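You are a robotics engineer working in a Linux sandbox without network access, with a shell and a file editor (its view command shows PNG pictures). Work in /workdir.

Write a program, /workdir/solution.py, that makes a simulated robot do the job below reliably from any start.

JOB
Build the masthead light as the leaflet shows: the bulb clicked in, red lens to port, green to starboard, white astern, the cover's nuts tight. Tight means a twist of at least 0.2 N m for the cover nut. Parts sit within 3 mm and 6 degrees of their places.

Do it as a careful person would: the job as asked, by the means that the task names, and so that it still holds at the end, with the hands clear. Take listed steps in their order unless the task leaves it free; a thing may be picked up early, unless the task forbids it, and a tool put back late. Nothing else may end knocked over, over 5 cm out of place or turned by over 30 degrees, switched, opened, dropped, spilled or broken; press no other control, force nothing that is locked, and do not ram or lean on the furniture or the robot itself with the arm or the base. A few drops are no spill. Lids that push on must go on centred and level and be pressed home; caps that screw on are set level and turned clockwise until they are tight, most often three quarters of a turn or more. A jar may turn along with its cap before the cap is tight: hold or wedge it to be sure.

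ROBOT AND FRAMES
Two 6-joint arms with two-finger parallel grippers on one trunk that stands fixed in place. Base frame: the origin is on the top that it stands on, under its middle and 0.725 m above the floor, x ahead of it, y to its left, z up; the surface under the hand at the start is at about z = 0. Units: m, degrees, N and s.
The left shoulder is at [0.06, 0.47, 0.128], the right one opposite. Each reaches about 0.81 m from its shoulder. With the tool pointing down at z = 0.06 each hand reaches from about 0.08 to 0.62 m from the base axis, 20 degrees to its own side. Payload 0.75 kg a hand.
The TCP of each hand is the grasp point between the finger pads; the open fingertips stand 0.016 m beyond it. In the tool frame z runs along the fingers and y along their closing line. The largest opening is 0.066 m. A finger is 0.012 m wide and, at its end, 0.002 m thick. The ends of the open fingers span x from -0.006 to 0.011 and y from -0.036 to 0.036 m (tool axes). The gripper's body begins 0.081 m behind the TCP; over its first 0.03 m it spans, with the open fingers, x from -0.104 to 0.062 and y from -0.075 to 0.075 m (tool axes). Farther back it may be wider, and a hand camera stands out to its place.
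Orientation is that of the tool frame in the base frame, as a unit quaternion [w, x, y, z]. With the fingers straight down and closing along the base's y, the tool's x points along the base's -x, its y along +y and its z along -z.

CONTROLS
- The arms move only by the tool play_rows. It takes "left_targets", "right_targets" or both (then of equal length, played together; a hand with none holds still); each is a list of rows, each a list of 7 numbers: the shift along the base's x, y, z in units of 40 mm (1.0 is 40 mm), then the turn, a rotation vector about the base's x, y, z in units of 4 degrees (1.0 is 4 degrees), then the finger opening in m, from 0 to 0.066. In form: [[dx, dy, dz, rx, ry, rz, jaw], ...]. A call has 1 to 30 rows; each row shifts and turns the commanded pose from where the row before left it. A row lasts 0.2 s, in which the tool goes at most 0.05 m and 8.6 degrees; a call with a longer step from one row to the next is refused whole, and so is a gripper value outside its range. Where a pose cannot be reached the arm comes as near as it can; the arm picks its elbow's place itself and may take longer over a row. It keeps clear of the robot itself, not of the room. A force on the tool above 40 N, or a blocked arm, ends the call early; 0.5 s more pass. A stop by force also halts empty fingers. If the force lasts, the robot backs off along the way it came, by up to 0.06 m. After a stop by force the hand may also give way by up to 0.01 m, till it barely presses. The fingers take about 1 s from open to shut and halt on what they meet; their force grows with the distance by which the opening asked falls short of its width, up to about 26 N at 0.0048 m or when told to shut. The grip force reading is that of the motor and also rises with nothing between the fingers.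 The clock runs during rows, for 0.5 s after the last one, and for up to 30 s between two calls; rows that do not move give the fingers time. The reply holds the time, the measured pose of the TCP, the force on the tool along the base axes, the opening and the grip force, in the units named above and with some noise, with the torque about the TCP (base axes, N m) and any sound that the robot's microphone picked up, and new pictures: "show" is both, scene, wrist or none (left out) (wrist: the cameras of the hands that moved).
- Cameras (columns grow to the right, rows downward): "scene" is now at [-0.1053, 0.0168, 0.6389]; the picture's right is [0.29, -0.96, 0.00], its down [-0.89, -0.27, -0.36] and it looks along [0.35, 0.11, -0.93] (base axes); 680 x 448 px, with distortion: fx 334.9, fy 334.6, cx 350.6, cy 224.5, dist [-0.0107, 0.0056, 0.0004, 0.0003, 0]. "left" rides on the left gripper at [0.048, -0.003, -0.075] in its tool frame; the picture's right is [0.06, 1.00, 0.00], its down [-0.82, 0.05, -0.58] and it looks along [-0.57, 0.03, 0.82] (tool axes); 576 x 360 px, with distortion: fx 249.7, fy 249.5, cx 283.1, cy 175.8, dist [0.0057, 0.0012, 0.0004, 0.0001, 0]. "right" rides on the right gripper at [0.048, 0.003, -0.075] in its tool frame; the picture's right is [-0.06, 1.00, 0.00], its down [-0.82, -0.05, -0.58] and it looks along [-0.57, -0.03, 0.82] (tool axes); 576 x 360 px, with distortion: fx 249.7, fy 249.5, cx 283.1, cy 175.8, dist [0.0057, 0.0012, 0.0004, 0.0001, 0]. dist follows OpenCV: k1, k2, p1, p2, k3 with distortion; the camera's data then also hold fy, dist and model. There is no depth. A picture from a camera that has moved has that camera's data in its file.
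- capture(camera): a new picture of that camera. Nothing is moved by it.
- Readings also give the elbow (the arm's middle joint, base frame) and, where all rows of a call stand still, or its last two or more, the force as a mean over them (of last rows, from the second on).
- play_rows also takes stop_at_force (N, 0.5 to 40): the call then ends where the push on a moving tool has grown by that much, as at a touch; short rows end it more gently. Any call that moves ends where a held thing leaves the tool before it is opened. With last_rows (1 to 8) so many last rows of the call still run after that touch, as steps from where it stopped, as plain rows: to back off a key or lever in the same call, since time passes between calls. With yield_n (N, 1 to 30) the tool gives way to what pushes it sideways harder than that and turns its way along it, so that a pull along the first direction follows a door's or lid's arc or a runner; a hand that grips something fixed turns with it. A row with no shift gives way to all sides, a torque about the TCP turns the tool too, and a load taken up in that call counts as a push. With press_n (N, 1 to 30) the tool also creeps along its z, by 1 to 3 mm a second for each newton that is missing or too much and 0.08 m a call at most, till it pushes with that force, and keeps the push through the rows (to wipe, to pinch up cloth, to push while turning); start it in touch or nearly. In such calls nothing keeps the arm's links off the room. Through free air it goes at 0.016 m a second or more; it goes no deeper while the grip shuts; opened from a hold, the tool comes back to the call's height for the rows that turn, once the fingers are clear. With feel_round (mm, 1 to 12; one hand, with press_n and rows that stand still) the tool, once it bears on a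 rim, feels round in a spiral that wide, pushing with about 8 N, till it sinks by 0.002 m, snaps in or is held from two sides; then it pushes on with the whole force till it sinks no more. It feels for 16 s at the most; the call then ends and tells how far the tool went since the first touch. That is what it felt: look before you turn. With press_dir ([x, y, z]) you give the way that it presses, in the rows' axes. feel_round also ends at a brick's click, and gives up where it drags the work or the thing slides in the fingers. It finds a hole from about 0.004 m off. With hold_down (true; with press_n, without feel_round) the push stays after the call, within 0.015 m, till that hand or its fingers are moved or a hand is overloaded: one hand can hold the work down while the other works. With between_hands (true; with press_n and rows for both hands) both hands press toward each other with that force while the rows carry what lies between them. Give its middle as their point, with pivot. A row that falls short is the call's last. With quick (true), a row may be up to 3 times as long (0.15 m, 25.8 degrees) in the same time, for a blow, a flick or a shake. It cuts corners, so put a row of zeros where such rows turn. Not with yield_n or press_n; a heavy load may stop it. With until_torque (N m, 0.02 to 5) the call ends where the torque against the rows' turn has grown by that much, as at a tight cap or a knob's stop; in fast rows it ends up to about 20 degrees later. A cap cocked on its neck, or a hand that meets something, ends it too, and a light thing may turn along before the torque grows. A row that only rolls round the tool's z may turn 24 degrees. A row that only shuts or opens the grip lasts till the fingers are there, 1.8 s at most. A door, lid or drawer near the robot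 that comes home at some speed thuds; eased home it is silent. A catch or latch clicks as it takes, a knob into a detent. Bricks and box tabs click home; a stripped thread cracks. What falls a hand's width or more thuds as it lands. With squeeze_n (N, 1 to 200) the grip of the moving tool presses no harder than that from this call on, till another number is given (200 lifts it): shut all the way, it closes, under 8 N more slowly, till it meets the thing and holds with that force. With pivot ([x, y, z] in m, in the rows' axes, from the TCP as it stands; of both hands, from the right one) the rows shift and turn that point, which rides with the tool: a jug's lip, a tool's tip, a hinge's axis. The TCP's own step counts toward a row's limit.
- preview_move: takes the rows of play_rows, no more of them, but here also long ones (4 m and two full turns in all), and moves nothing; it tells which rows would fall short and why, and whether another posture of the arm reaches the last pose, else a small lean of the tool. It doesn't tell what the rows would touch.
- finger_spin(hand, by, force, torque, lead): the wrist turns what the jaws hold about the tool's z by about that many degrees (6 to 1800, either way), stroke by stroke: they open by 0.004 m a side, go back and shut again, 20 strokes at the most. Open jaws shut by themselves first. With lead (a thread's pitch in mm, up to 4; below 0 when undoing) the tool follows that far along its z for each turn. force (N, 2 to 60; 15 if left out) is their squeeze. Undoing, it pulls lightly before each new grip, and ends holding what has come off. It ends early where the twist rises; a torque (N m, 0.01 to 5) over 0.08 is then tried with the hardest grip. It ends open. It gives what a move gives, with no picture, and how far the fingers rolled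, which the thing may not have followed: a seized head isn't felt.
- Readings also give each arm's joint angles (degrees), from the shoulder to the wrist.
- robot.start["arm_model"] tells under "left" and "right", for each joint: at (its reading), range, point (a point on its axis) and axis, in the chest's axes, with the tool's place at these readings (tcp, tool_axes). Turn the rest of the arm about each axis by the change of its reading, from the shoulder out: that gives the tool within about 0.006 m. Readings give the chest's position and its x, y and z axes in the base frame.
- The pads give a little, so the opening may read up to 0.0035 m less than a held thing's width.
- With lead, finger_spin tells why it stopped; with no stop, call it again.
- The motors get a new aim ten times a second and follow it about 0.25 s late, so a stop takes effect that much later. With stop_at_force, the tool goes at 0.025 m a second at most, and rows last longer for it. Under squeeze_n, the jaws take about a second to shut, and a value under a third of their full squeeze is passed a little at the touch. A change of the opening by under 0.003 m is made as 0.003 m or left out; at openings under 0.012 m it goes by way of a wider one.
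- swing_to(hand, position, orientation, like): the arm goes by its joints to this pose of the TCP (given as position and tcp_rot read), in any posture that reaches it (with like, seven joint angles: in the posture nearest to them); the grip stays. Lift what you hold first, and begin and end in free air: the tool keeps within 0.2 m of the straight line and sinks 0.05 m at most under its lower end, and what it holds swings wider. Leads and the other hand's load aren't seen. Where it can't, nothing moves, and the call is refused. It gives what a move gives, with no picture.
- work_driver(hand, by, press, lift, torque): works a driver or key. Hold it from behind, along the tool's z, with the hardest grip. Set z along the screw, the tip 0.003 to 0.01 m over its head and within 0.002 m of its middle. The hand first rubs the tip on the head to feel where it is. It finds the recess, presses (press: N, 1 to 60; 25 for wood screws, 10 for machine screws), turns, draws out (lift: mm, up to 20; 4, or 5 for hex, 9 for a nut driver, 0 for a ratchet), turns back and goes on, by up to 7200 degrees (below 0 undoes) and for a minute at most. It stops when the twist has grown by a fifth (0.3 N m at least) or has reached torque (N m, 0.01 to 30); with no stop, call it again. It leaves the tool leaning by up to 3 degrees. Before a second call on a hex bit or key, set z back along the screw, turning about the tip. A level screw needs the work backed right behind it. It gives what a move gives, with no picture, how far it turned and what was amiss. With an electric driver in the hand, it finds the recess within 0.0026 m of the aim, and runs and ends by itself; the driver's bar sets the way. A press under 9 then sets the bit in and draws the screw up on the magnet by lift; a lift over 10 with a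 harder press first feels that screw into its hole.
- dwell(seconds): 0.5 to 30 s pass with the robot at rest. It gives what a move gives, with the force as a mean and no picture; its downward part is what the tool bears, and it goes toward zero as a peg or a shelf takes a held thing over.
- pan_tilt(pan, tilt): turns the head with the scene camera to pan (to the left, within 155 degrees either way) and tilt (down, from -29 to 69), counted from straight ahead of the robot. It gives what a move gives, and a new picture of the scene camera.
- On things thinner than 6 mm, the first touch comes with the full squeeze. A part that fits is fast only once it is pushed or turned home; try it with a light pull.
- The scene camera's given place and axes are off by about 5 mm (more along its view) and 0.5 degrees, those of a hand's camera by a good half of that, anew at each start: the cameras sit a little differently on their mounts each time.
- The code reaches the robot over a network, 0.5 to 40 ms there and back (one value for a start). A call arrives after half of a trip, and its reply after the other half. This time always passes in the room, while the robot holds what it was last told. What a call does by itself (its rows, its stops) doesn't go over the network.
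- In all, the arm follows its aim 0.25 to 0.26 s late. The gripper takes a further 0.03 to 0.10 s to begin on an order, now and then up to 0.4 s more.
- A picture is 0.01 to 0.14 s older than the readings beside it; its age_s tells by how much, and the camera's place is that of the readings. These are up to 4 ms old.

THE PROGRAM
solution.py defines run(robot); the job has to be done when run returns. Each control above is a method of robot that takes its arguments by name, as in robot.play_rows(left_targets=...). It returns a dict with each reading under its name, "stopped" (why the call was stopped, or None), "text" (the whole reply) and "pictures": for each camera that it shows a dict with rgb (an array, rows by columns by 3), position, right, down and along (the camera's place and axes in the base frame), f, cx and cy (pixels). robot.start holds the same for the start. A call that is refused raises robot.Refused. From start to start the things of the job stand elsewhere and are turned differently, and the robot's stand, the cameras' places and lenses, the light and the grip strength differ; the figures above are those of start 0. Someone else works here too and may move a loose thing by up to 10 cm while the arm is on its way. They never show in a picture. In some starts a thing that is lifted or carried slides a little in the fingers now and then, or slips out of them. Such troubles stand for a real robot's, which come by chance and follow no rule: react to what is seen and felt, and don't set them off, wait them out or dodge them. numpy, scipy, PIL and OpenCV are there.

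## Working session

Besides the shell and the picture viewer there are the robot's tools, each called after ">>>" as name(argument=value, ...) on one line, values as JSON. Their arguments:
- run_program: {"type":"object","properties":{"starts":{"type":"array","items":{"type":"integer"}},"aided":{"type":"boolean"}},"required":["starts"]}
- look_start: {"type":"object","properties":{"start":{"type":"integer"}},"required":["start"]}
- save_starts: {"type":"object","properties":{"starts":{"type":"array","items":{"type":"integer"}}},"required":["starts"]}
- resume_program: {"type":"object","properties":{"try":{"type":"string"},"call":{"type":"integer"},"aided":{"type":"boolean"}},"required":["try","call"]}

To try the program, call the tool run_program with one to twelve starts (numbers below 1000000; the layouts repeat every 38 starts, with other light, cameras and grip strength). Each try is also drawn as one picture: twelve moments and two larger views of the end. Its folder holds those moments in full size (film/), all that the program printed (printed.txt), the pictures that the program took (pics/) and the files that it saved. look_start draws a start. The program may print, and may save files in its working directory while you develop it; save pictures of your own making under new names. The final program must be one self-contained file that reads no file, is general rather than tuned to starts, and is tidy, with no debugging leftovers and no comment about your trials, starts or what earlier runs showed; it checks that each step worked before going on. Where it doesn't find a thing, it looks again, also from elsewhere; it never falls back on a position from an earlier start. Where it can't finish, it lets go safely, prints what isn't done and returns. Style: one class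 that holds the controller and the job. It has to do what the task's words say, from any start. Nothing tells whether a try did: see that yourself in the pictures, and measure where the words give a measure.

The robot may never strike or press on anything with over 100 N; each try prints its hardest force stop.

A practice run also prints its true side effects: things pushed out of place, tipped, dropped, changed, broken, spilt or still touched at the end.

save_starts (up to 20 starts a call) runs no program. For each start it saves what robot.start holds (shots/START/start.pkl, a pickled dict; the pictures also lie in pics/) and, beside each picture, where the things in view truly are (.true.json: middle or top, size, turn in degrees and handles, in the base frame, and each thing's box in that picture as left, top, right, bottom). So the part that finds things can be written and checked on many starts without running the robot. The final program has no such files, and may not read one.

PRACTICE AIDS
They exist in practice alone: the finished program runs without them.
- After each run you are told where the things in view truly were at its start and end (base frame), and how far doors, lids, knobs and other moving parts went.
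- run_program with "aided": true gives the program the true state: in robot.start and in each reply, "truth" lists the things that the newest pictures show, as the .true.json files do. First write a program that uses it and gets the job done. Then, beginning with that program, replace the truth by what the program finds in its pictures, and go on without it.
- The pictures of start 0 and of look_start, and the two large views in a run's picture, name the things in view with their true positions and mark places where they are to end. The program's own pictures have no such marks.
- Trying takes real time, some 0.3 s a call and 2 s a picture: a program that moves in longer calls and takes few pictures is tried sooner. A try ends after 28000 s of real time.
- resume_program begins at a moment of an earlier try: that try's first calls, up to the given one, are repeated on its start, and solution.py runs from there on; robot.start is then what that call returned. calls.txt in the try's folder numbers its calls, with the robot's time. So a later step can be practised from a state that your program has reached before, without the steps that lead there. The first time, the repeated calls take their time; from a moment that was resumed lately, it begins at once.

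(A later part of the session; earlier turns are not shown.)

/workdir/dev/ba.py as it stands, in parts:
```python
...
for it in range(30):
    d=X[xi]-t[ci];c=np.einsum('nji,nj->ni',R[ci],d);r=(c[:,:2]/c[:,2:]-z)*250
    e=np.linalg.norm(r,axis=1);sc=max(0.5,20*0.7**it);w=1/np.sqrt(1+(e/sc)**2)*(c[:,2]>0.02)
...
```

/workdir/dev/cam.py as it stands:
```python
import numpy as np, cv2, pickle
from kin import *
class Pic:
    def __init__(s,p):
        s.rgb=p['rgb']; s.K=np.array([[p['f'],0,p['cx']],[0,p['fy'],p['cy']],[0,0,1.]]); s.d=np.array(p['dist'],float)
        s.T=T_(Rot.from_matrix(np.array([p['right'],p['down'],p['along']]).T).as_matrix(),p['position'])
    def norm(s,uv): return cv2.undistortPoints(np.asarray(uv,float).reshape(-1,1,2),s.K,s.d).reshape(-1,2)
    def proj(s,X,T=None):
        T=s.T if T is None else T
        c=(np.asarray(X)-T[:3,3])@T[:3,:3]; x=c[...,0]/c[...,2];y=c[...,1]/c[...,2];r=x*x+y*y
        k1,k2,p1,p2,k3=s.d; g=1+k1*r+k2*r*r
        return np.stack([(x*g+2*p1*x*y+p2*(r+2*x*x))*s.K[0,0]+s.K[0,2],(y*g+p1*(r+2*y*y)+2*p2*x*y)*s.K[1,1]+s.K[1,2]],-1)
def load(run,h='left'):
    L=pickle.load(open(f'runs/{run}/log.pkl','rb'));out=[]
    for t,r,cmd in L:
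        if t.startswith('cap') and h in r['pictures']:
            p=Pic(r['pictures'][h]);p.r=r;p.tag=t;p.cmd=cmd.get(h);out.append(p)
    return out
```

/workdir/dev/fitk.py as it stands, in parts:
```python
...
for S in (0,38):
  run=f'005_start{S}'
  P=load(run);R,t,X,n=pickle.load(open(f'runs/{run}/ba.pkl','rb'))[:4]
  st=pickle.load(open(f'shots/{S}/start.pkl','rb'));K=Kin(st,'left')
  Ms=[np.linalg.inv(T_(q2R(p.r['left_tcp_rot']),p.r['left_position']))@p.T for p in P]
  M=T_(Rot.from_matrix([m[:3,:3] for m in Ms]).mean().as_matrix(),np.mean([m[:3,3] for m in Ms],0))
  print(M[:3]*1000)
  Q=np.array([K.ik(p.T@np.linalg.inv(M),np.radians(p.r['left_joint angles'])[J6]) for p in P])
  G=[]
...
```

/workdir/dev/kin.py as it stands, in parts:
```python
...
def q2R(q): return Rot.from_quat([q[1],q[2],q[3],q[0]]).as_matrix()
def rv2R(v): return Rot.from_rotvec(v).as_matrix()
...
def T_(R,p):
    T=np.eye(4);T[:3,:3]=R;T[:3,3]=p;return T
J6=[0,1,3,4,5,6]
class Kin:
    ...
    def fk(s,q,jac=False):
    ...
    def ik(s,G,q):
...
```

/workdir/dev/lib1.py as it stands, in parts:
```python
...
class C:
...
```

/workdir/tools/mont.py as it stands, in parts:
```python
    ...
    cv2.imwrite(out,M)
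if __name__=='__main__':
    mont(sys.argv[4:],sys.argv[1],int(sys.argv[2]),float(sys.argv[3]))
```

```bash
cd /workdir; cat > dev/kba.py <<'E'
import sys;sys.path.insert(0,'dev')
from cam import *
import scipy.sparse as sp
np.set_printoptions(precision=2,suppress=True,linewidth=190)
def skew(v):
    S=np.zeros(v.shape[:-1]+(3,3));S[...,0,1]=-v[...,2];S[...,0,2]=v[...,1];S[...,1,2]=-v[...,0];return S-np.swapaxes(S,-1,-2)
for S in (0,38):
  run=f'005_start{S}'
  P=load(run);R_,t_,X0,n,ci,xi,z=pickle.load(open(f'runs/{run}/ba.pkl','rb'))
  st=pickle.load(open(f'shots/{S}/start.pkl','rb'));K=Kin(st,'left');N=len(P)
  Ms=[np.linalg.inv(T_(q2R(p.r['left_tcp_rot']),p.r['left_position']))@p.T for p in P]
  M=T_(Rot.from_matrix([m[:3,:3] for m in Ms]).mean().as_matrix(),np.mean([m[:3,3] for m in Ms],0))
  Q=np.array([K.ik(p.T@np.linalg.inv(M),np.radians(p.r['left_joint angles'])[J6]) for p in P])
  blue=np.ones(len(X0),bool)
  for i,p in enumerate(P):
    b=cv2.erode(((p.rgb[...,2].astype(int)-p.rgb[...,0]>8)&(p.rgb[...,2]>70)).astype(np.uint8),np.ones((1,1)));b=cv2.blur(b.astype(float),(21,21))
    uv=(z[ci==i]*p.K[0,0]+p.K[:2,2]).astype(int).clip(0,[575,359]);blue[xi[ci==i][b[uv[:,1],uv[:,0]]<0.75]]=False
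  cnt=np.bincount(xi,minlength=len(X0));blue&=(cnt>2)&(np.abs(X0[:,2])<0.04)
  def poses(x):
    out=[]
    for q in Q:
        T,J=K.fk(q+x[:6],True);Pt=K.P
        T[:3,3]+=x[18]*(Pt[2]-Pt[1])+x[19]*(Pt[4]-Pt[2])
        T[:3,3]-=Pt[0];T=T_(rv2R(x[12:15]),x[15:18]+Pt[0])@T
        out.append(T@M@T_(rv2R(x[6:9]),x[9:12]))
    return np.array(out)
  for name,a,b,c in (('off',1e-6,1e-6,1e-6),('intr',1e-6,1e-6,.02),('mount',.02,1e-6,1e-6),('link',1e-6,.02,1e-6),('all',.02,.02,.02)):
    pr=np.r_[[.01]+[.05]*5,[.006]*3,[.003]*3,a,a,1e-6,1e-6,1e-6,a,b,b,c,c,c,c,np.tile([.0003]*3+[.001]*3,N)]
    x=np.zeros(len(pr));X=X0.copy();x[4]=-.057;x[5]=.047;G=24
    for it in range(12):
        T=poses(x);Jg=np.zeros((N,6,len(x)))
        for k in range(20):
            d=x.copy();d[k]+=1e-6;U=poses(d);Jg[:,:3,k]=(U-T)[:,:3,3]/1e-6;Jg[:,3:,k]=Rot.from_matrix(U[:,:3,:3]@np.swapaxes(T[:,:3,:3],1,2)).as_rotvec()/1e-6
        Jg=Jg.reshape(6*N,-1);Jg[:,G:]=np.eye(6*N);e=x[G:].reshape(N,6)
        R=rv2R(e[:,3:])@T[:,:3,:3];t=T[:,:3,3]+e[:,:3]
        d=X[xi]-t[ci];cc=np.einsum('nji,nj->ni',R[ci],d);r2=(z**2).sum(1,keepdims=True)
        r=(cc[:,:2]/cc[:,2:]-z*(1+x[20]+x[23]*r2)-x[21:23])*250
        er=np.linalg.norm(r,axis=1);w=1/np.sqrt(1+(er/max(0.4,20*0.5**it))**2)/0.3
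        Jp=np.zeros((len(r),2,3));Jp[:,0,0]=Jp[:,1,1]=1/cc[:,2];Jp[:,:,2]=-cc[:,:2]/cc[:,2:]**2;Jp*=250*w[:,None,None]
        JX=Jp@np.swapaxes(R[ci],1,2)
        def S_(J,cols,m): return sp.csr_matrix((J.ravel(),(np.repeat(np.arange(2*len(r)),J.shape[2]),np.repeat(cols,2,0).ravel())),shape=(2*len(r),m))
        A=S_(np.concatenate([-JX,JX@skew(d)],2),ci[:,None]*6+np.arange(6),6*N)@sp.csr_matrix(Jg)
        A=A+S_(-250*w[:,None,None]*np.stack([z,z*0+[1,0],z*0+[0,1],z*r2],2),ci[:,None]*0+np.arange(20,24),len(x))
        B=S_(JX,xi[:,None]*3+np.arange(3),3*len(X));rr=(r*w[:,None]).ravel()
        pw=np.zeros_like(X);pw[:,2]=blue/0.0005**2/(1+(X[:,2]/max(.001,.05*.5**it))**2)
        D=(B.T@B+sp.diags(pw.ravel()+10)).tobsr((3,3));Di=sp.bsr_matrix((np.linalg.inv(D.data),D.indices,D.indptr));C=A.T@B
        gx=B.T@rr+(pw*X).ravel();H=(A.T@A-C@Di@C.T).toarray()+np.diag(pr**-2.)
        dc=-np.linalg.solve(H,A.T@rr+x/pr**2-C@(Di@gx));X-=(Di@(gx+C.T@dc)).reshape(-1,3);x+=dc
    print(S,name,'%.3f'%np.median(er),'off',np.degrees(x[:6]),'cam',np.degrees(x[6:9]),x[9:12]*1e3,'mnt',np.degrees(x[12:14]),x[17:18]*1e3,'link',x[18:20]*100,'intr',x[20:24]*100,'noise',e.std(0)*1e3,blue.sum(),'%.2f'%(np.median(np.abs(X[blue,2]))*1e3))
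    if name=='intr': pickle.dump((R,t,X,x),open(f'runs/{run}/kba.pkl','wb'))
  print('sd',np.sqrt(np.diag(np.linalg.inv(H)))[:24]*1e3)
E
time python3 dev/kba.py
```

```text
0 off 0.245 off [ 0.    0.49 -0.61  0.02 -3.31  2.83] cam [ 0.48 -0.23 -0.2 ] [-0.65  0.7  -0.09] mnt [-0. -0.] [-0.] link [-0.  0.] intr [-0.  0.  0. -0.] noise [0.17 0.15 0.13 0.61 0.49 0.42] 400 0.09
0 intr 0.243 off [ 0.    0.46 -0.58  0.02 -3.32  2.83] cam [ 0.52 -0.26 -0.22] [-1.01  0.45 -0.41] mnt [-0. -0.] [-0.] link [-0.  0.] intr [-0.19  0.2   0.15 -0.06] noise [0.19 0.16 0.13 0.67 0.47 0.44] 400 0.09
0 mount 0.245 off [ 0.    0.66 -0.64  0.07 -3.29  2.82] cam [ 0.52 -0.24 -0.21] [-0.65  0.94 -0.22] mnt [-0.13 -0.36] [-1.38] link [-0.  0.] intr [-0.  0.  0. -0.] noise [0.17 0.14 0.13 0.53 0.44 0.46] 400 0.08
0 link 0.245 off [ 0.    0.47 -0.62  0.03 -3.28  2.81] cam [ 0.48 -0.23 -0.21] [-0.64  0.77 -0.24] mnt [-0. -0.] [-0.] link [-0.03  0.19] intr [-0.  0.  0. -0.] noise [0.16 0.16 0.12 0.63 0.49 0.42] 400 0.09
0 all 0.243 off [ 0.    0.68 -0.58  0.07 -3.32  2.81] cam [ 0.52 -0.27 -0.23] [-1.02  1.65 -1.41] mnt [-0.16 -0.4 ] [-1.91] link [-0.99 -0.79] intr [-0.31  0.23  0.06 -0.1 ] noise [0.17 0.14 0.14 0.57 0.45 0.47] 400 0.09
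sd [8.12 1.09 0.9  0.41 0.74 5.96 0.52 3.4  4.87 0.3  1.   0.73 0.93 0.88 0.   0.   0.   1.25 9.01 9.03 0.69 0.33 0.54 0.31]
38 off 0.229 off [-0.    0.51 -0.63  0.06 -3.28  2.66] cam [-0.02  0.1   0.  ] [1.64 1.56 3.71] mnt [-0. -0.] [-0.] link [-0.  0.] intr [-0.  0.  0. -0.] noise [0.14 0.12 0.14 0.48 0.36 0.44] 117 0.09
38 intr 0.227 off [-0.    0.47 -0.6   0.06 -3.3   2.66] cam [ 0.04  0.09 -0.  ] [1.54 1.26 3.7 ] mnt [-0. -0.] [-0.] link [-0.  0.] intr [-0.11  0.07  0.18 -0.05] noise [0.14 0.11 0.14 0.48 0.35 0.45] 117 0.09
38 mount 0.228 off [-0.    0.6  -0.65  0.07 -3.25  2.67] cam [0.  0.1 0. ] [1.64 1.78 3.54] mnt [-0.14 -0.4 ] [-2.68] link [-0.  0.] intr [-0.  0.  0. -0.] noise [0.14 0.12 0.14 0.46 0.37 0.44] 117 0.08
38 link 0.228 off [-0.    0.47 -0.64  0.06 -3.25  2.65] cam [-0.03  0.1   0.  ] [1.64 1.31 3.77] mnt [-0. -0.] [-0.] link [0.27 0.47] intr [-0.  0.  0. -0.] noise [0.14 0.11 0.14 0.5  0.35 0.44] 117 0.09
38 all 0.228 off [-0.    0.63 -0.61  0.08 -3.28  2.65] cam [ 0.03  0.08 -0.01] [1.5  2.21 2.78] mnt [-0.18 -0.46] [-3.14] link [-0.72 -0.55] intr [-0.22  0.09  0.1  -0.08] noise [0.13 0.11 0.14 0.48 0.36 0.44] 117 0.08
sd [8.75 1.37 1.02 0.44 0.82 5.97 0.64 3.43 4.86 0.29 1.1  0.84 1.33 1.58 0.   0.   0.   1.45 9.93 9.94 0.88 0.44 0.7  0.43]
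real	0m38.016s
user	0m38.046s
sys	0m0.203s
```

```bash
cd /workdir; cat > dev/geo.py <<'E'
import sys;sys.path.insert(0,'dev')
from cam import *
from scipy.optimize import minimize
from scipy.ndimage import map_coordinates
np.set_printoptions(precision=2,suppress=True,linewidth=190)
run='005_start0'
P=load(run);R,t,X,x=pickle.load(open(f'runs/{run}/kba.pkl','rb'))
for i,p in enumerate(P):
    p.T=T_(R[i],t[i]);p.K[:2,2]-=x[21:23]*250;p.K[0,0]/=1+x[20];p.K[1,1]/=1+x[20]
    p.g=np.log(cv2.GaussianBlur(p.rgb.mean(2),(0,0),0.5)+15)
def edge(p,X,tan):
    u=p.proj(X);d=p.proj(X+1e-4*tan)-u;d/=np.linalg.norm(d,axis=-1,keepdims=True)+1e-12;n=d[...,::-1]*[1,-1]
    f=lambda a:map_coordinates(p.g,[a[...,1],a[...,0]],order=1,mode='nearest')
    ok=(u[...,0]>2)&(u[...,0]<573)&(u[...,1]>2)&(u[...,1]<357)
    return (f(u+.6*n)-f(u-.6*n))*ok
a=np.linspace(0,2*np.pi,90,endpoint=False);C=np.c_[np.cos(a),np.sin(a),0*a];Tn=np.c_[-np.sin(a),np.cos(a),0*a]
def ortho(p,c,z,half,res):
    g=np.arange(-half,half,res);Y,Xx=np.meshgrid(-g,-g);u=p.proj(np.stack([Xx+c[0],Y+c[1],Y*0+z],-1)).astype(np.float32)
    return cv2.remap(p.rgb,u[...,0],u[...,1],cv2.INTER_CUBIC)[...,::-1]
if __name__=='__main__':
    best=[]
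    g=np.stack(np.meshgrid(np.arange(.30,.33,.001),np.arange(.11,.14,.001),np.arange(.04,.07,.001)),-1).reshape(-1,1,3)
    for r in (.011,.012):
        s=np.abs(sum(edge(p,g+r*C[::6],Tn[::6]).mean(-1) for p in P[:19]));best.append((s.max(),*g[s.argmax(),0],r))
    b=np.array(max(best)[1:])
    b=minimize(lambda v:-abs(sum(edge(p,v[:3]/1e3+v[3]/1e3*C,Tn).mean() for p in P[:19])),b*1e3,method='Powell').x;print(b)
    c=np.r_[b[:2]/1e3,0]
    rr=np.arange(.004,.062,.0002);zz=np.arange(.07,.02,-.0002)
    G=c+rr[None,:,None,None]*C[::2]+zz[:,None,None,None]*np.array([0,0,1])
    S=sum(np.abs(edge(p,G,Tn[::2]).clip(-.15,.15).reshape(len(zz),len(rr),5,9).mean(-1)).mean(-1) for p in P[:19])
    im=cv2.applyColorMap(cv2.resize(((S-S.min())/(S.max()-S.min())*255).astype(np.uint8),None,fx=4,fy=4),cv2.COLORMAP_TURBO)
    for r in range(5,62,5): cv2.putText(im,'|%d'%r,(int((r-4)*20),12),0,.45,(255,255,255))
    for z in range(25,70,5): cv2.putText(im,'_%d'%z,(0,int((70-z)*20)),0,.45,(255,255,255))
    o=ortho(P[7],c,.05,.06,.00016);o=(255*(o/255.)**.55).astype(np.uint8)
    cv2.imwrite('view/m.png',np.hstack([im[:750],o[:750]]))
    from scipy.ndimage import maximum_filter
    for i,j in zip(*np.where((S==maximum_filter(S,(15,7)))&(S>np.percentile(S,60)))): print('r %.1f z %.1f s %.2f'%(rr[j]*1e3,zz[i]*1e3,S[i,j]),end='; ')
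E
time python3 dev/geo.py
```

```text
[312.65 109.28  61.21  10.6 ]
r 6.4 z 70.0 s 0.82; r 8.4 z 70.0 s 0.89; r 19.0 z 70.0 s 0.62; r 30.2 z 70.0 s 0.67; r 17.2 z 69.0 s 0.64; r 12.4 z 68.6 s 0.76; r 34.8 z 67.8 s 0.65; r 4.2 z 67.6 s 0.66; r 21.6 z 67.0 s 0.70; r 9.2 z 66.4 s 0.87; r 17.6 z 66.4 s 0.68; r 42.2 z 66.2 s 0.51; r 10.0 z 65.8 s 0.87; r 38.2 z 64.2 s 0.61; r 16.2 z 64.0 s 0.67; r 14.6 z 63.6 s 0.67; r 4.0 z 62.4 s 0.58; r 11.0 z 61.6 s 1.00; r 5.8 z 60.8 s 0.57; r 34.6 z 59.0 s 0.90; r 40.4 z 58.6 s 0.58; r 43.8 z 58.4 s 0.58; r 16.2 z 58.2 s 0.81; r 24.8 z 57.2 s 0.77; r 46.8 z 57.2 s 0.54; r 40.8 z 56.8 s 0.58; r 47.6 z 55.8 s 0.54; r 46.0 z 53.6 s 0.56; r 51.8 z 53.2 s 0.52; r 8.2 z 52.8 s 0.56; r 17.2 z 52.6 s 0.74; r 39.0 z 52.4 s 0.62; r 22.2 z 52.2 s 0.53; r 43.4 z 52.0 s 0.60; r 39.8 z 51.8 s 0.62; r 49.0 z 51.6 s 0.54; r 14.0 z 50.0 s 0.84; r 35.8 z 49.8 s 0.59; r 50.2 z 49.8 s 0.53; r 17.4 z 49.4 s 0.73; r 45.2 z 49.0 s 0.61; r 27.0 z 48.8 s 0.58; r 54.0 z 48.6 s 0.53; r 49.2 z 48.4 s 0.54; r 50.8 z 48.0 s 0.54; r 14.2 z 47.6 s 0.85; r 41.2 z 47.4 s 0.58; r 23.2 z 47.2 s 0.51; r 40.0 z 47.2 s 0.59; r 54.8 z 47.2 s 0.53; r 7.6 z 46.0 s 0.55; r 17.2 z 46.0 s 0.69; r 52.6 z 45.6 s 0.51; r 23.0 z 45.0 s 0.51; r 27.8 z 44.8 s 0.57; r 41.2 z 43.4 s 0.59; r 49.2 z 43.4 s 0.53; r 19.4 z 43.2 s 0.60; r 8.4 z 43.0 s 0.63; r 42.4 z 42.4 s 0.59; r 54.8 z 42.2 s 0.52; r 44.4 z 41.2 s 0.59; r 12.8 z 40.6 s 0.73; r 20.6 z 40.2 s 0.57; r 50.4 z 38.8 s 0.55; r 10.6 z 38.4 s 0.64; r 42.0 z 38.0 s 0.53; r 31.8 z 37.8 s 0.51; r 21.4 z 37.4 s 0.56; r 16.6 z 36.2 s 0.62; r 45.4 z 36.0 s 0.54; r 14.4 z 35.8 s 0.77; r 34.2 z 35.4 s 0.56; r 18.2 z 35.2 s 0.62; r 19.8 z 34.6 s 0.57; r 6.2 z 34.4 s 0.59; r 11.2 z 34.4 s 0.64; r 10.0 z 33.6 s 0.64; r 17.2 z 33.4 s 0.62; r 43.6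 z 32.4 s 0.53; r 45.0 z 31.0 s 0.55; r 46.8 z 31.0 s 0.56; r 33.0 z 30.8 s 0.57; r 18.4 z 30.0 s 0.59; r 13.2 z 29.6 s 0.67; r 45.2 z 28.8 s 0.54; r 4.6 z 28.2 s 0.53; r 49.6 z 28.2 s 0.53; r 48.4 z 28.0 s 0.52; r 16.2 z 26.6 s 0.57; r 10.8 z 25.4 s 0.59; r 18.6 z 24.6 s 0.60; r 24.6 z 24.4 s 0.58; r 7.8 z 22.8 s 0.66; r 52.4 z 22.2 s 0.53; r 17.4 z 21.0 s 0.60; r 24.0 z 20.8 s 0.54; r 12.2 z 20.4 s 0.51; r 19.2 z 20.4 s 0.61; 
real	0m28.207s
user	0m21.781s
sys	0m6.231s
```

View /workdir/view/m.png

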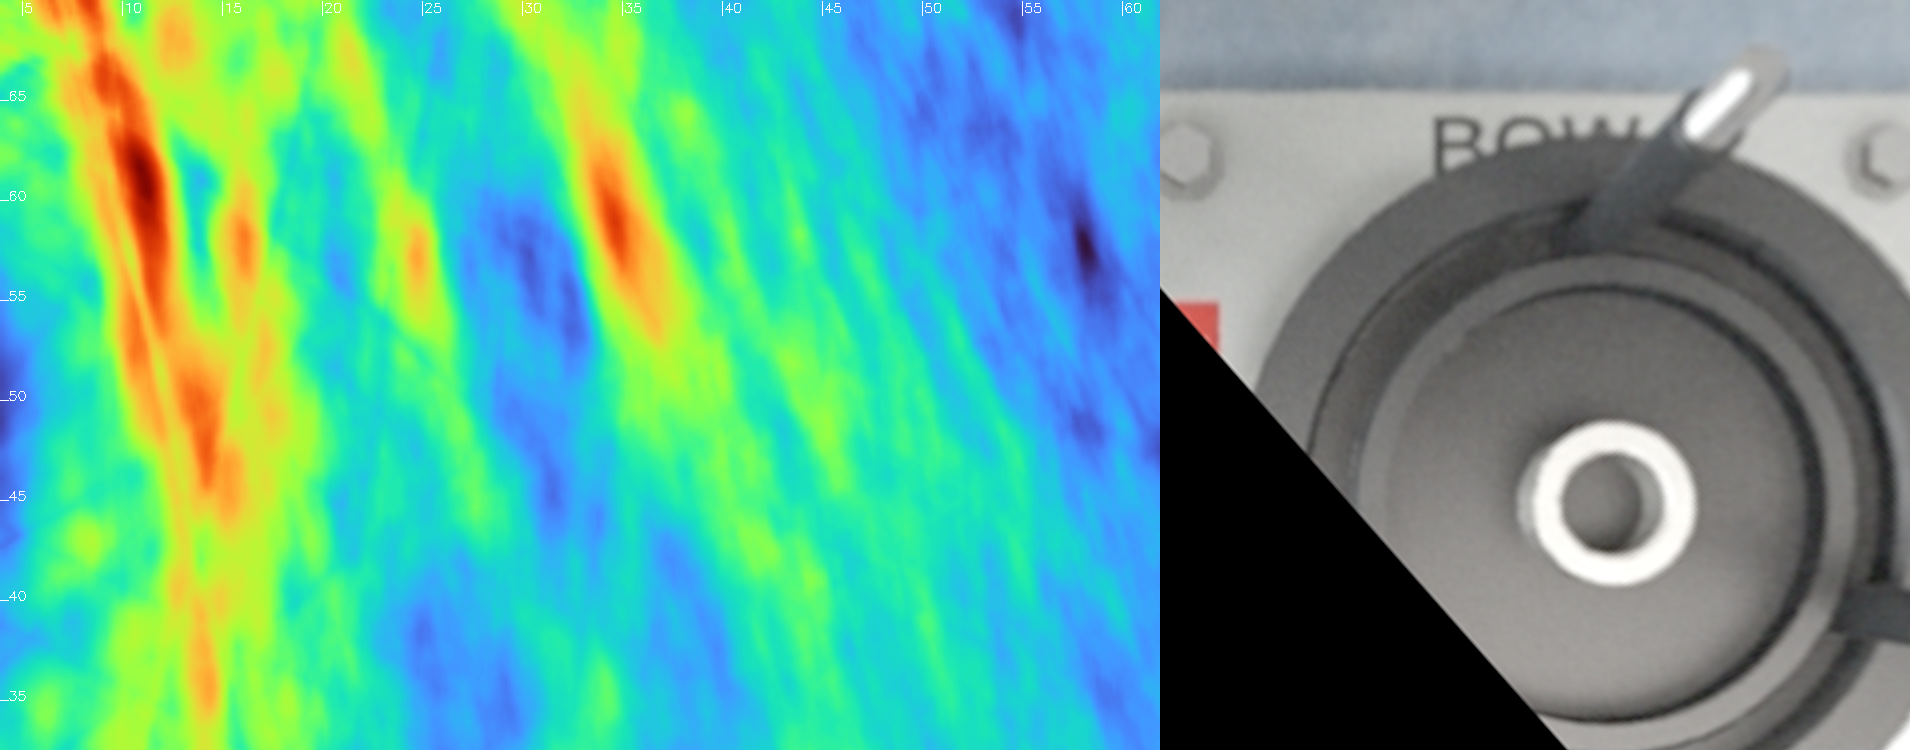

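```bash
cd /workdir; sed -i 's/np.arange(.30,.33,.001),np.arange(.11,.14,.001)/np.arange(.28,.305,.001),np.arange(.085,.115,.001)/; s/np.percentile(S,60)/np.percentile(S,80)/' dev/geo.py; python3 dev/geo.py
```

```text
[291.96 100.04  62.02  12.42]
r 6.2 z 68.2 s 1.85; r 12.6 z 62.0 s 2.72; r 7.2 z 61.4 s 2.75; r 42.2 z 58.8 s 1.21; r 34.0 z 58.0 s 2.07; r 57.0 z 57.8 s 1.90; r 38.2 z 57.4 s 2.33; r 32.0 z 56.8 s 1.59; r 46.4 z 56.8 s 2.18; r 44.8 z 53.0 s 1.42; r 33.2 z 51.6 s 1.75; r 12.0 z 51.0 s 1.80; r 37.0 z 48.8 s 1.47; r 45.8 z 48.4 s 1.36; r 9.2 z 47.6 s 1.75; r 37.8 z 40.8 s 1.15; r 56.0 z 37.8 s 1.14; r 7.2 z 37.2 s 1.14; r 4.2 z 35.8 s 1.30; r 7.0 z 34.4 s 1.15; r 4.4 z 33.2 s 1.26; r 8.0 z 27.4 s 1.14; r 4.0 z 20.8 s 1.28; 
```

View /workdir/view/m.png

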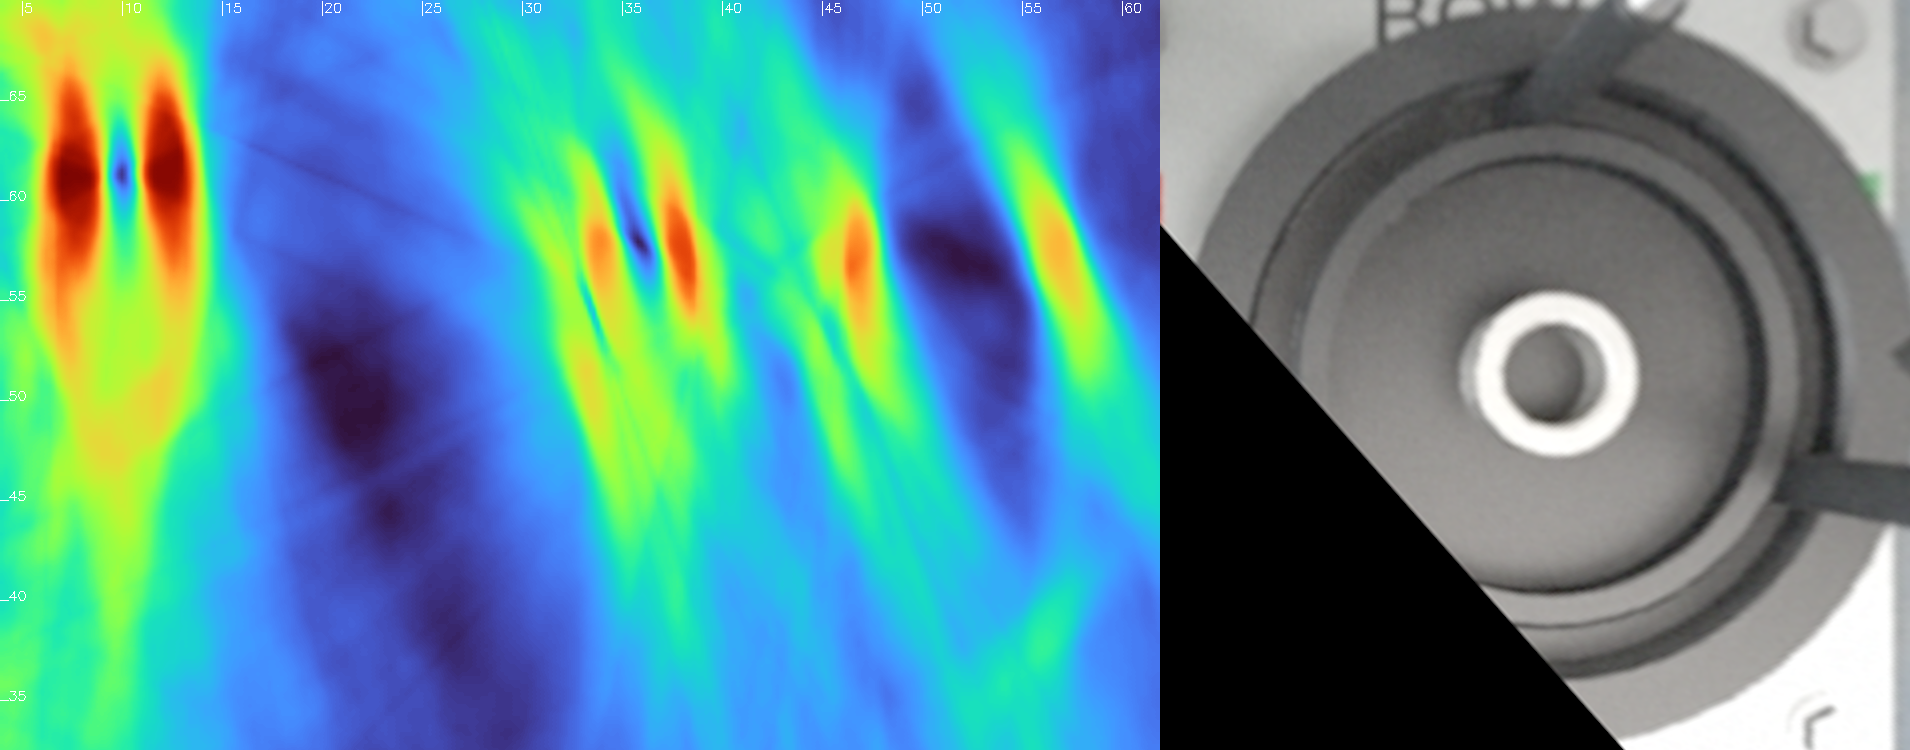

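```bash
cd /workdir; cat > /tmp/a.py <<'E'
import sys;sys.path.insert(0,'dev')
from geo import *
c=np.array([.29196,.10004,0])
def grid(o,half,res,step=10):
    o=np.ascontiguousarray(o);n=o.shape[0]
    for v in range(-int(half*1000)//step*step+step,int(half*1000),step):
        k=int(round((half-v/1e3)/res));cv2.line(o,(k,0),(k,6),(0,255,255));cv2.line(o,(0,k),(6,k),(0,255,255));cv2.putText(o,str(v),(k-8,18),0,.33,(0,255,255));cv2.putText(o,str(v),(8,k+4),0,.33,(0,255,255))
    return o
def med(z,half,res,cc=c,I=range(19)):
    A=np.array([ortho(P[i],cc,z,half,res) for i in I]).astype(float);A[A.max(-1)<(70 if z<.02 else 1)]=np.nan
    return np.nan_to_num(np.nanmedian(A,0)).astype(np.uint8)
o1=grid(med(.005,.1,.0003),.1,.0003)
# posts
res=[]
for a0 in (0,112.5,-112.5):
    def f(v):
        s=0
        pc=c+v[0]/1e3*np.array([np.cos(np.radians(v[1])),np.sin(np.radians(v[1])),0])
        for p in P[:19]:
            d=pc-p.T[:3,3];d[2]=0;L=np.linalg.norm(d);d/=L;n=np.array([-d[1],d[0],0]);Z=np.array([0,0,1.])
            if L<.04: continue
            Xs=pc+np.linspace(.07,.097,20)[:,None]*Z
            s+=abs(edge(p,Xs+n*v[2]/1e3,Z).mean()-edge(p,Xs-n*v[2]/1e3,Z).mean())
        return -s
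    v=minimize(f,[42,a0,4],method='Nelder-Mead',options=dict(initial_simplex=np.array([42,a0,4])+np.r_[np.zeros((1,3)),np.eye(3)])).x;print(v);res.append(v)
ims=[]
for k,i in ((0,15),(1,15),(2,17),(0,14),(2,7)):
    v=res[k];p=P[i];pc=c+v[0]/1e3*np.array([np.cos(np.radians(v[1])),np.sin(np.radians(v[1])),0]);d=pc-p.T[:3,3];d[2]=0;d/=np.linalg.norm(d);n=np.array([d[1],-d[0],0])
    zz=.125-np.arange(667)*.00006;yy=np.arange(-100,100)*.00006
    u=p.proj(pc+zz[:,None,None]*np.array([0,0,1])+yy[None,:,None]*n).astype(np.float32);o=cv2.remap(p.rgb,u[...,0],u[...,1],cv2.INTER_CUBIC)[...,::-1].copy()
    for z in range(86,125,2): cv2.putText(o,'_%d'%z,(0,int((125-z)/.06)),0,.4,(0,255,255))
    ims.append(o)
cv2.imwrite('view/m.png',np.hstack([o1]+ims))
for ax in range(4):
    n=np.array([np.cos(ax*np.pi/2),np.sin(ax*np.pi/2),0]);t=np.array([-n[1],n[0],0]);s=np.linspace(-.08,.08,60)[:,None]
    f=lambda v:-sum(np.abs(edge(p,c+n*v[0]/1e3+s*(t-n*np.radians(v[2]))+[0,0,v[1]/1e3],t)).clip(0,.2).mean() for p in P[:19])
    b=min((f([d,5,0]),d) for d in np.arange(75,95,.5))[1]
    print(minimize(f,[b,5,0],method='Nelder-Mead',options=dict(initial_simplex=np.array([b,5,0])+np.r_[np.zeros((1,3)),np.eye(3)*.5])).x)
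E
python3 /tmp/a.py 2>&1 | grep -v -i -e warn -e nanmed
```

```text
[42.5  -0.05  3.78]
[ 42.39 112.46   3.78]
[  42.46 -112.53    3.69]
[83.32  5.94 -0.23]
[84.91  4.61 -0.05]
[84.23  5.13 -0.11]
[84.3   5.31  0.33]
```

View /workdir/view/m.png

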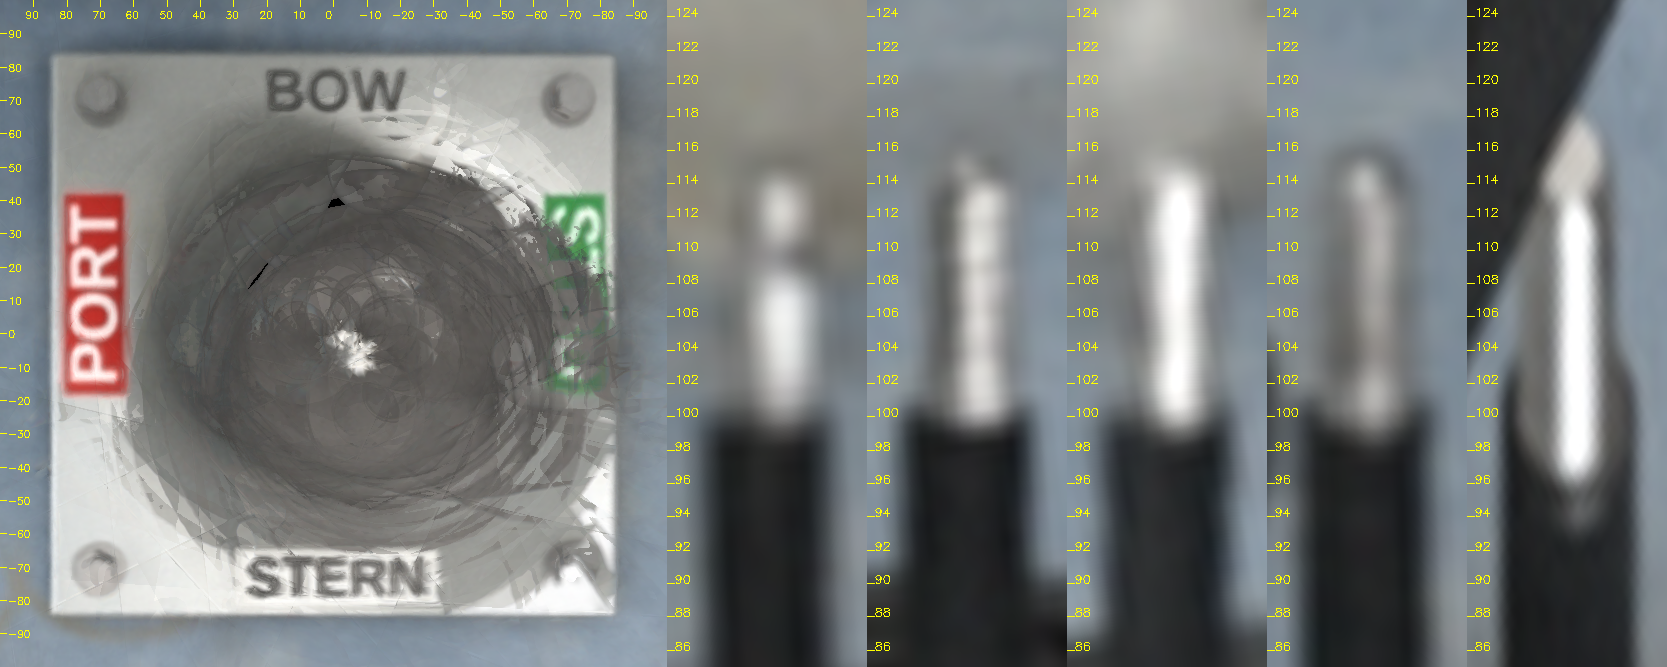

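```bash
cd /workdir; cat > /tmp/a.py <<'E'
import sys,pickle;sys.path.insert(0,'dev')
from cam import *
np.set_printoptions(precision=2,suppress=True,linewidth=170)
for S in (0,38):
  st=pickle.load(open(f'shots/{S}/start.pkl','rb'));K=Kin(st,'left')
  L=pickle.load(open(f'runs/005_start{S}/log.pkl','rb'))
  E=[];Tq=[];Q=[];G=[]
  for t,r,cmd in L:
    if t!='move': continue
    q0=np.radians(r['left_joint angles'])[J6]
    q=K.ik(T_(q2R(r['left_tcp_rot']),r['left_position']),q0);qc=K.ik(cmd['left'],q0)
    T,J=K.fk(q,True);A,Pt=K.A,K.P
    ms=[(0.8,Pt[1]+0.7*(Pt[2]-Pt[1]),1),(0.32,(Pt[2]+Pt[3])/2,2),(0.41,(Pt[3]+Pt[4])/2,3),(0.9,Pt[4]+0.09*T[:3,2]-0.01*T[:3,0],5)]
    G.append([sum(m*A[j]@np.cross(c-Pt[j],[0,0,-9.81]) for m,c,k in ms if k>=j) for j in range(6)])
    E.append(q-qc);Tq.append(J.T@np.r_[r['left_ft_force'],r['left_ft_torque']]);Q.append(q)
  E=np.array(E);Tq=np.array(Tq);Q=np.array(Q);G=np.array(G);dq=np.diff(Q,axis=0,prepend=Q[:1])
  for j in range(6):
    m=slice(50,146);c=np.polyfit(E[m,j],Tq[m,j],1);c2=np.polyfit(Tq[m,j],E[m,j],1)
    up=dq[:,j]>.01;dn=dq[:,j]<-.01
    print(j,'kp %.0f..%.0f'%(c[0],1/c2[0]),'zero at %.2f'%np.degrees(c2[1]),'up %.2f+-%.2f dn %.2f+-%.2f'%tuple(np.degrees([E[up,j].mean(),E[up,j].std(),E[dn,j].mean(),E[dn,j].std()])))
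  if S==0:
    for i in list(range(146,160))+[0,2,4,8,10,12]: print(np.degrees(Q[i]).round(),np.sign(dq[i]).astype(int),np.degrees(E[i]))
ims=[]
for S in (0,3,5):
  st=pickle.load(open(f'shots/{S}/start.pkl','rb'));i=st['pictures']['left']['rgb'][95:200,130:440,::-1]
  ims.append(cv2.resize((255*(i/255.)**.5).astype(np.uint8),None,fx=3,fy=3,interpolation=cv2.INTER_CUBIC))
cv2.imwrite('view/m.png',np.vstack(ims))
E
python3 /tmp/a.py
```

```text
0 kp -22..-629 zero at 0.03 up -0.00+-0.19 dn 0.20+-0.21
1 kp -4..-2223 zero at 0.02 up -0.38+-0.34 dn 0.66+-0.68
2 kp 300..389 zero at 0.74 up 0.08+-0.40 dn 1.00+-0.49
3 kp 3..9278 zero at 0.30 up -0.10+-0.25 dn 0.24+-0.20
4 kp -234..-470 zero at -0.32 up -0.28+-0.42 dn 0.29+-0.49
5 kp 4..31 zero at -0.33 up -0.25+-0.31 dn 0.19+-0.28
[54. 14. 86.  0. 81. -1.] [-1 -1 -1 -1  1 -1] [ 0.03  0.03  1.4   0.25 -0.65 -0.3 ]
[ 59.  -8. 104.   0.  83.   4.] [ 1 -1  1 -1  1  1] [-0.04  0.75 -0.25  0.18 -0.2  -0.24]
[76.  4. 91.  0. 85.  6.] [ 1  1 -1 -1  1  1] [-0.01 -0.39  1.05  0.15 -0.49 -0.08]
[74. 27. 57.  0. 96.  4.] [-1  1 -1 -1  1 -1] [ 0.26 -0.49  1.63  0.14 -0.96  0.22]
[74. 31. 78.  0. 71.  3.] [-1  1  1 -1 -1 -1] [ 0.12 -0.48  0.79  0.09 -0.38  0.04]
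[ 67.   1. 105.   0.  74.  -4.] [-1 -1  1  1  1 -1] [ 0.2   0.57  0.34  0.15 -0.46  0.11]
[ 66.  -6. 131.   0.  55.  -4.] [-1 -1  1  1 -1 -1] [-0.17  0.04  0.21  0.24  0.3  -0.51]
[ 66. -16. 113.   0.  83.  -4.] [ 1 -1 -1  1  1  1] [-0.08  0.3   1.08  0.28 -0.47 -0.17]
[ 42. -28. 122.   0.  86.   1.] [-1 -1  1 -1  1  1] [ 0.53 -0.13 -0.12  0.06  0.1   0.18]
[ 42. -15. 135.   0.  60.   2.] [ 1  1  1  1 -1  1] [ 0.31 -0.87  0.24  0.15  0.33 -0.01]
[ 41. -20. 141.   0.  59.   1.] [-1 -1  1 -1 -1 -1] [ 0.32 -0.23 -0.12  0.15  0.67  0.26]
[ 21. -27. 141.  -0.  66.  11.] [-1 -1  1 -1  1  1] [ 0.18 -0.48  0.55 -0.02  0.29 -0.26]
[ 16. -33. 126.   0.  88.   6.] [-1 -1 -1  1  1 -1] [ 0.22 -0.12  0.69  0.11 -0.    0.11]
[ 11.  -8. 130.   0.  57.   0.] [-1  1  1 -1 -1 -1] [ 0.12 -0.96  0.4   0.11  0.32 -0.15]
[ 57.  15.  72.  -1.  94. 116.] [0 0 0 0 0 0] [ 0.47  0.27  0.44 -0.63  0.29  0.18]
[57. 14. 76. -1. 92. 77.] [ 1 -1 -1  1  1 -1] [ 0.28  1.54  0.66 -0.64 -0.11  0.66]
[55. 11. 79. -0. 91. 36.] [ 1 -1 -1  1  1 -1] [ 0.1   1.19  0.68 -0.23 -0.33  0.4 ]
[ 52.  11.  79.   0.  91. -38.] [-1 -1 -1  1  1 -1] [0.04 1.38 0.49 0.48 0.04 0.21]
[ 51.  14.  76.   0.  93. -79.] [-1 -1 -1  1  1 -1] [ 0.05  1.61  0.26  0.51  0.38 -0.14]
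[  52.   16.   71.    0.   94. -118.] [-1  1 -1 -1  1 -1] [ 0.05  0.48 -0.24  0.39  0.83  0.28]
0 kp 22..433 zero at -0.07 up -0.11+-0.22 dn -0.02+-0.28
1 kp -6..-1479 zero at -0.09 up -0.48+-0.48 dn 0.54+-0.82
2 kp 308..393 zero at 0.64 up 0.01+-0.50 dn 0.74+-0.64
3 kp -5..-319 zero at 0.26 up -0.06+-0.24 dn 0.49+-0.28
4 kp -213..-495 zero at -0.14 up 0.01+-0.54 dn 0.56+-0.60
5 kp 4..25 zero at -0.16 up -0.31+-0.38 dn 0.09+-0.37
```

View /workdir/view/m.png

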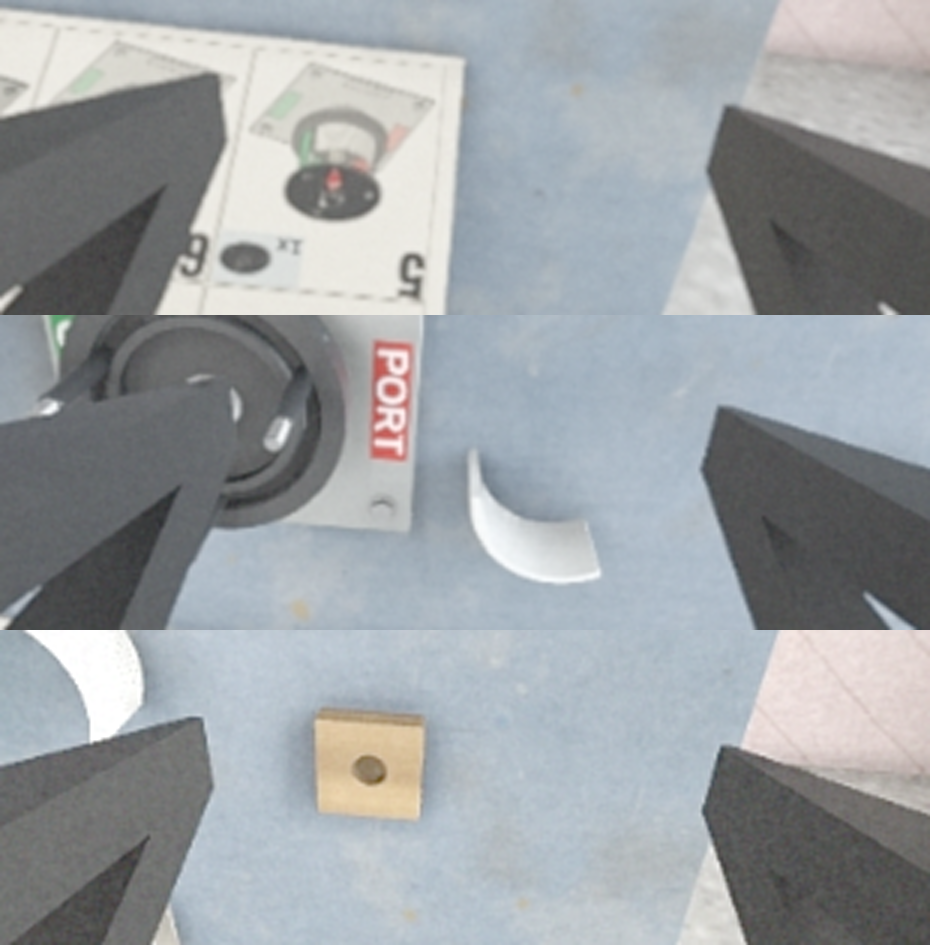

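```bash
cd /workdir; cat > /tmp/a.py <<'E'
import sys,pickle;sys.path.insert(0,'dev')
from geo import *
for S in (0,38):
  st=pickle.load(open(f'shots/{S}/start.pkl','rb'));K=Kin(st,'left')
  L=pickle.load(open(f'runs/005_start{S}/log.pkl','rb'))
  E=[];Q=[];G=[];Js=[]
  for t,r,cmd in L:
    if t!='move': continue
    q0=np.radians(r['left_joint angles'])[J6]
    q=K.ik(T_(q2R(r['left_tcp_rot']),r['left_position']),q0);qc=K.ik(cmd['left'],q0)
    T,J=K.fk(q,True);A,Pt=K.A,K.P
    ms=[(0.8,Pt[1]+0.7*(Pt[2]-Pt[1]),1),(0.32,(Pt[2]+Pt[3])/2,2),(0.41,(Pt[3]+Pt[4])/2,3),(0.9,Pt[4]+0.09*T[:3,2]-0.01*T[:3,0],5)]
    G.append([sum(m*A[j]@np.cross(c-Pt[j],[0,0,-9.81]) for m,c,k in ms if k>=j) for j in range(6)])
    B=np.eye(6);B[3:,3:]=T[:3,:3]
    E.append(q-qc);Q.append(q);Js.append(np.linalg.inv(J)@B)
  E=np.array(E);Q=np.array(Q);G=np.array(G);dq=np.diff(Q,axis=0,prepend=Q[:1])
  A=[];b=[];I=[]
  for i in range(len(E)):
    for j in range(6):
      if abs(dq[i,j])>.003: A.append(np.r_[Js[i][j],-np.eye(6)[j]*np.sign(dq[i,j]),np.eye(6)[j][1:2]*G[i,j],-np.eye(6)[j][1:2]*G[i,j]*np.sign(dq[i,j]),np.eye(6)[j][2:3]]);b.append(E[i,j]);I.append((i,j))
  A=np.array(A);b=np.array(b);I=np.array(I);w=np.ones(len(b))
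  for it in range(10):
    x=np.linalg.lstsq(A*w[:,None],b*w,rcond=None)[0];r=np.degrees(A@x-b);w=1/np.sqrt(1+(r/.07)**2)
  print(x[:3]*1e3,np.degrees(x[3:6]),np.degrees(x[6:]),np.array([np.median(np.abs(r[I[:,1]==j])) for j in range(6)]),np.array([r[I[:,1]==j].std() for j in range(6)]))
b=minimize(lambda v:-abs(sum(edge(p,np.r_[v[:2],44]/1e3+v[2]/1e3*C,Tn).mean() for p in P[45:47])),[244,308,9.5],method='Powell').x;print(b)
ims=[ortho(P[45],(.242,.307),.044,.03,.00015),ortho(P[46],(.242,.307),.044,.03,.00015),ortho(P[40],(.258,-.065),.023,.03,.00015),ortho(P[40],(.242,-.129),.023,.03,.00015)]
cv2.imwrite('view/m.png',np.hstack([cv2.drawMarker(i.copy(),(200,200),(0,0,255)) for i in ims]))
E
python3 /tmp/a.py
```

```text
[-0.95 -0.27  3.26] [ 0.17 -0.68  0.17] [0.13 0.15 0.42 0.03 0.24 0.22 0.14 0.09 0.51] [0.05 0.07 0.1  0.17 0.11 0.2 ] [0.12 0.16 0.22 0.25 0.17 0.24]
[-0.24 -0.05  5.12] [ 0.32 -0.79  0.01] [0.11 0.05 0.38 0.14 0.15 0.12 0.13 0.1  0.61] [0.09 0.11 0.15 0.2  0.11 0.12] [0.14 0.23 0.28 0.27 0.19 0.22]
[246.8  310.58   8.49]
```

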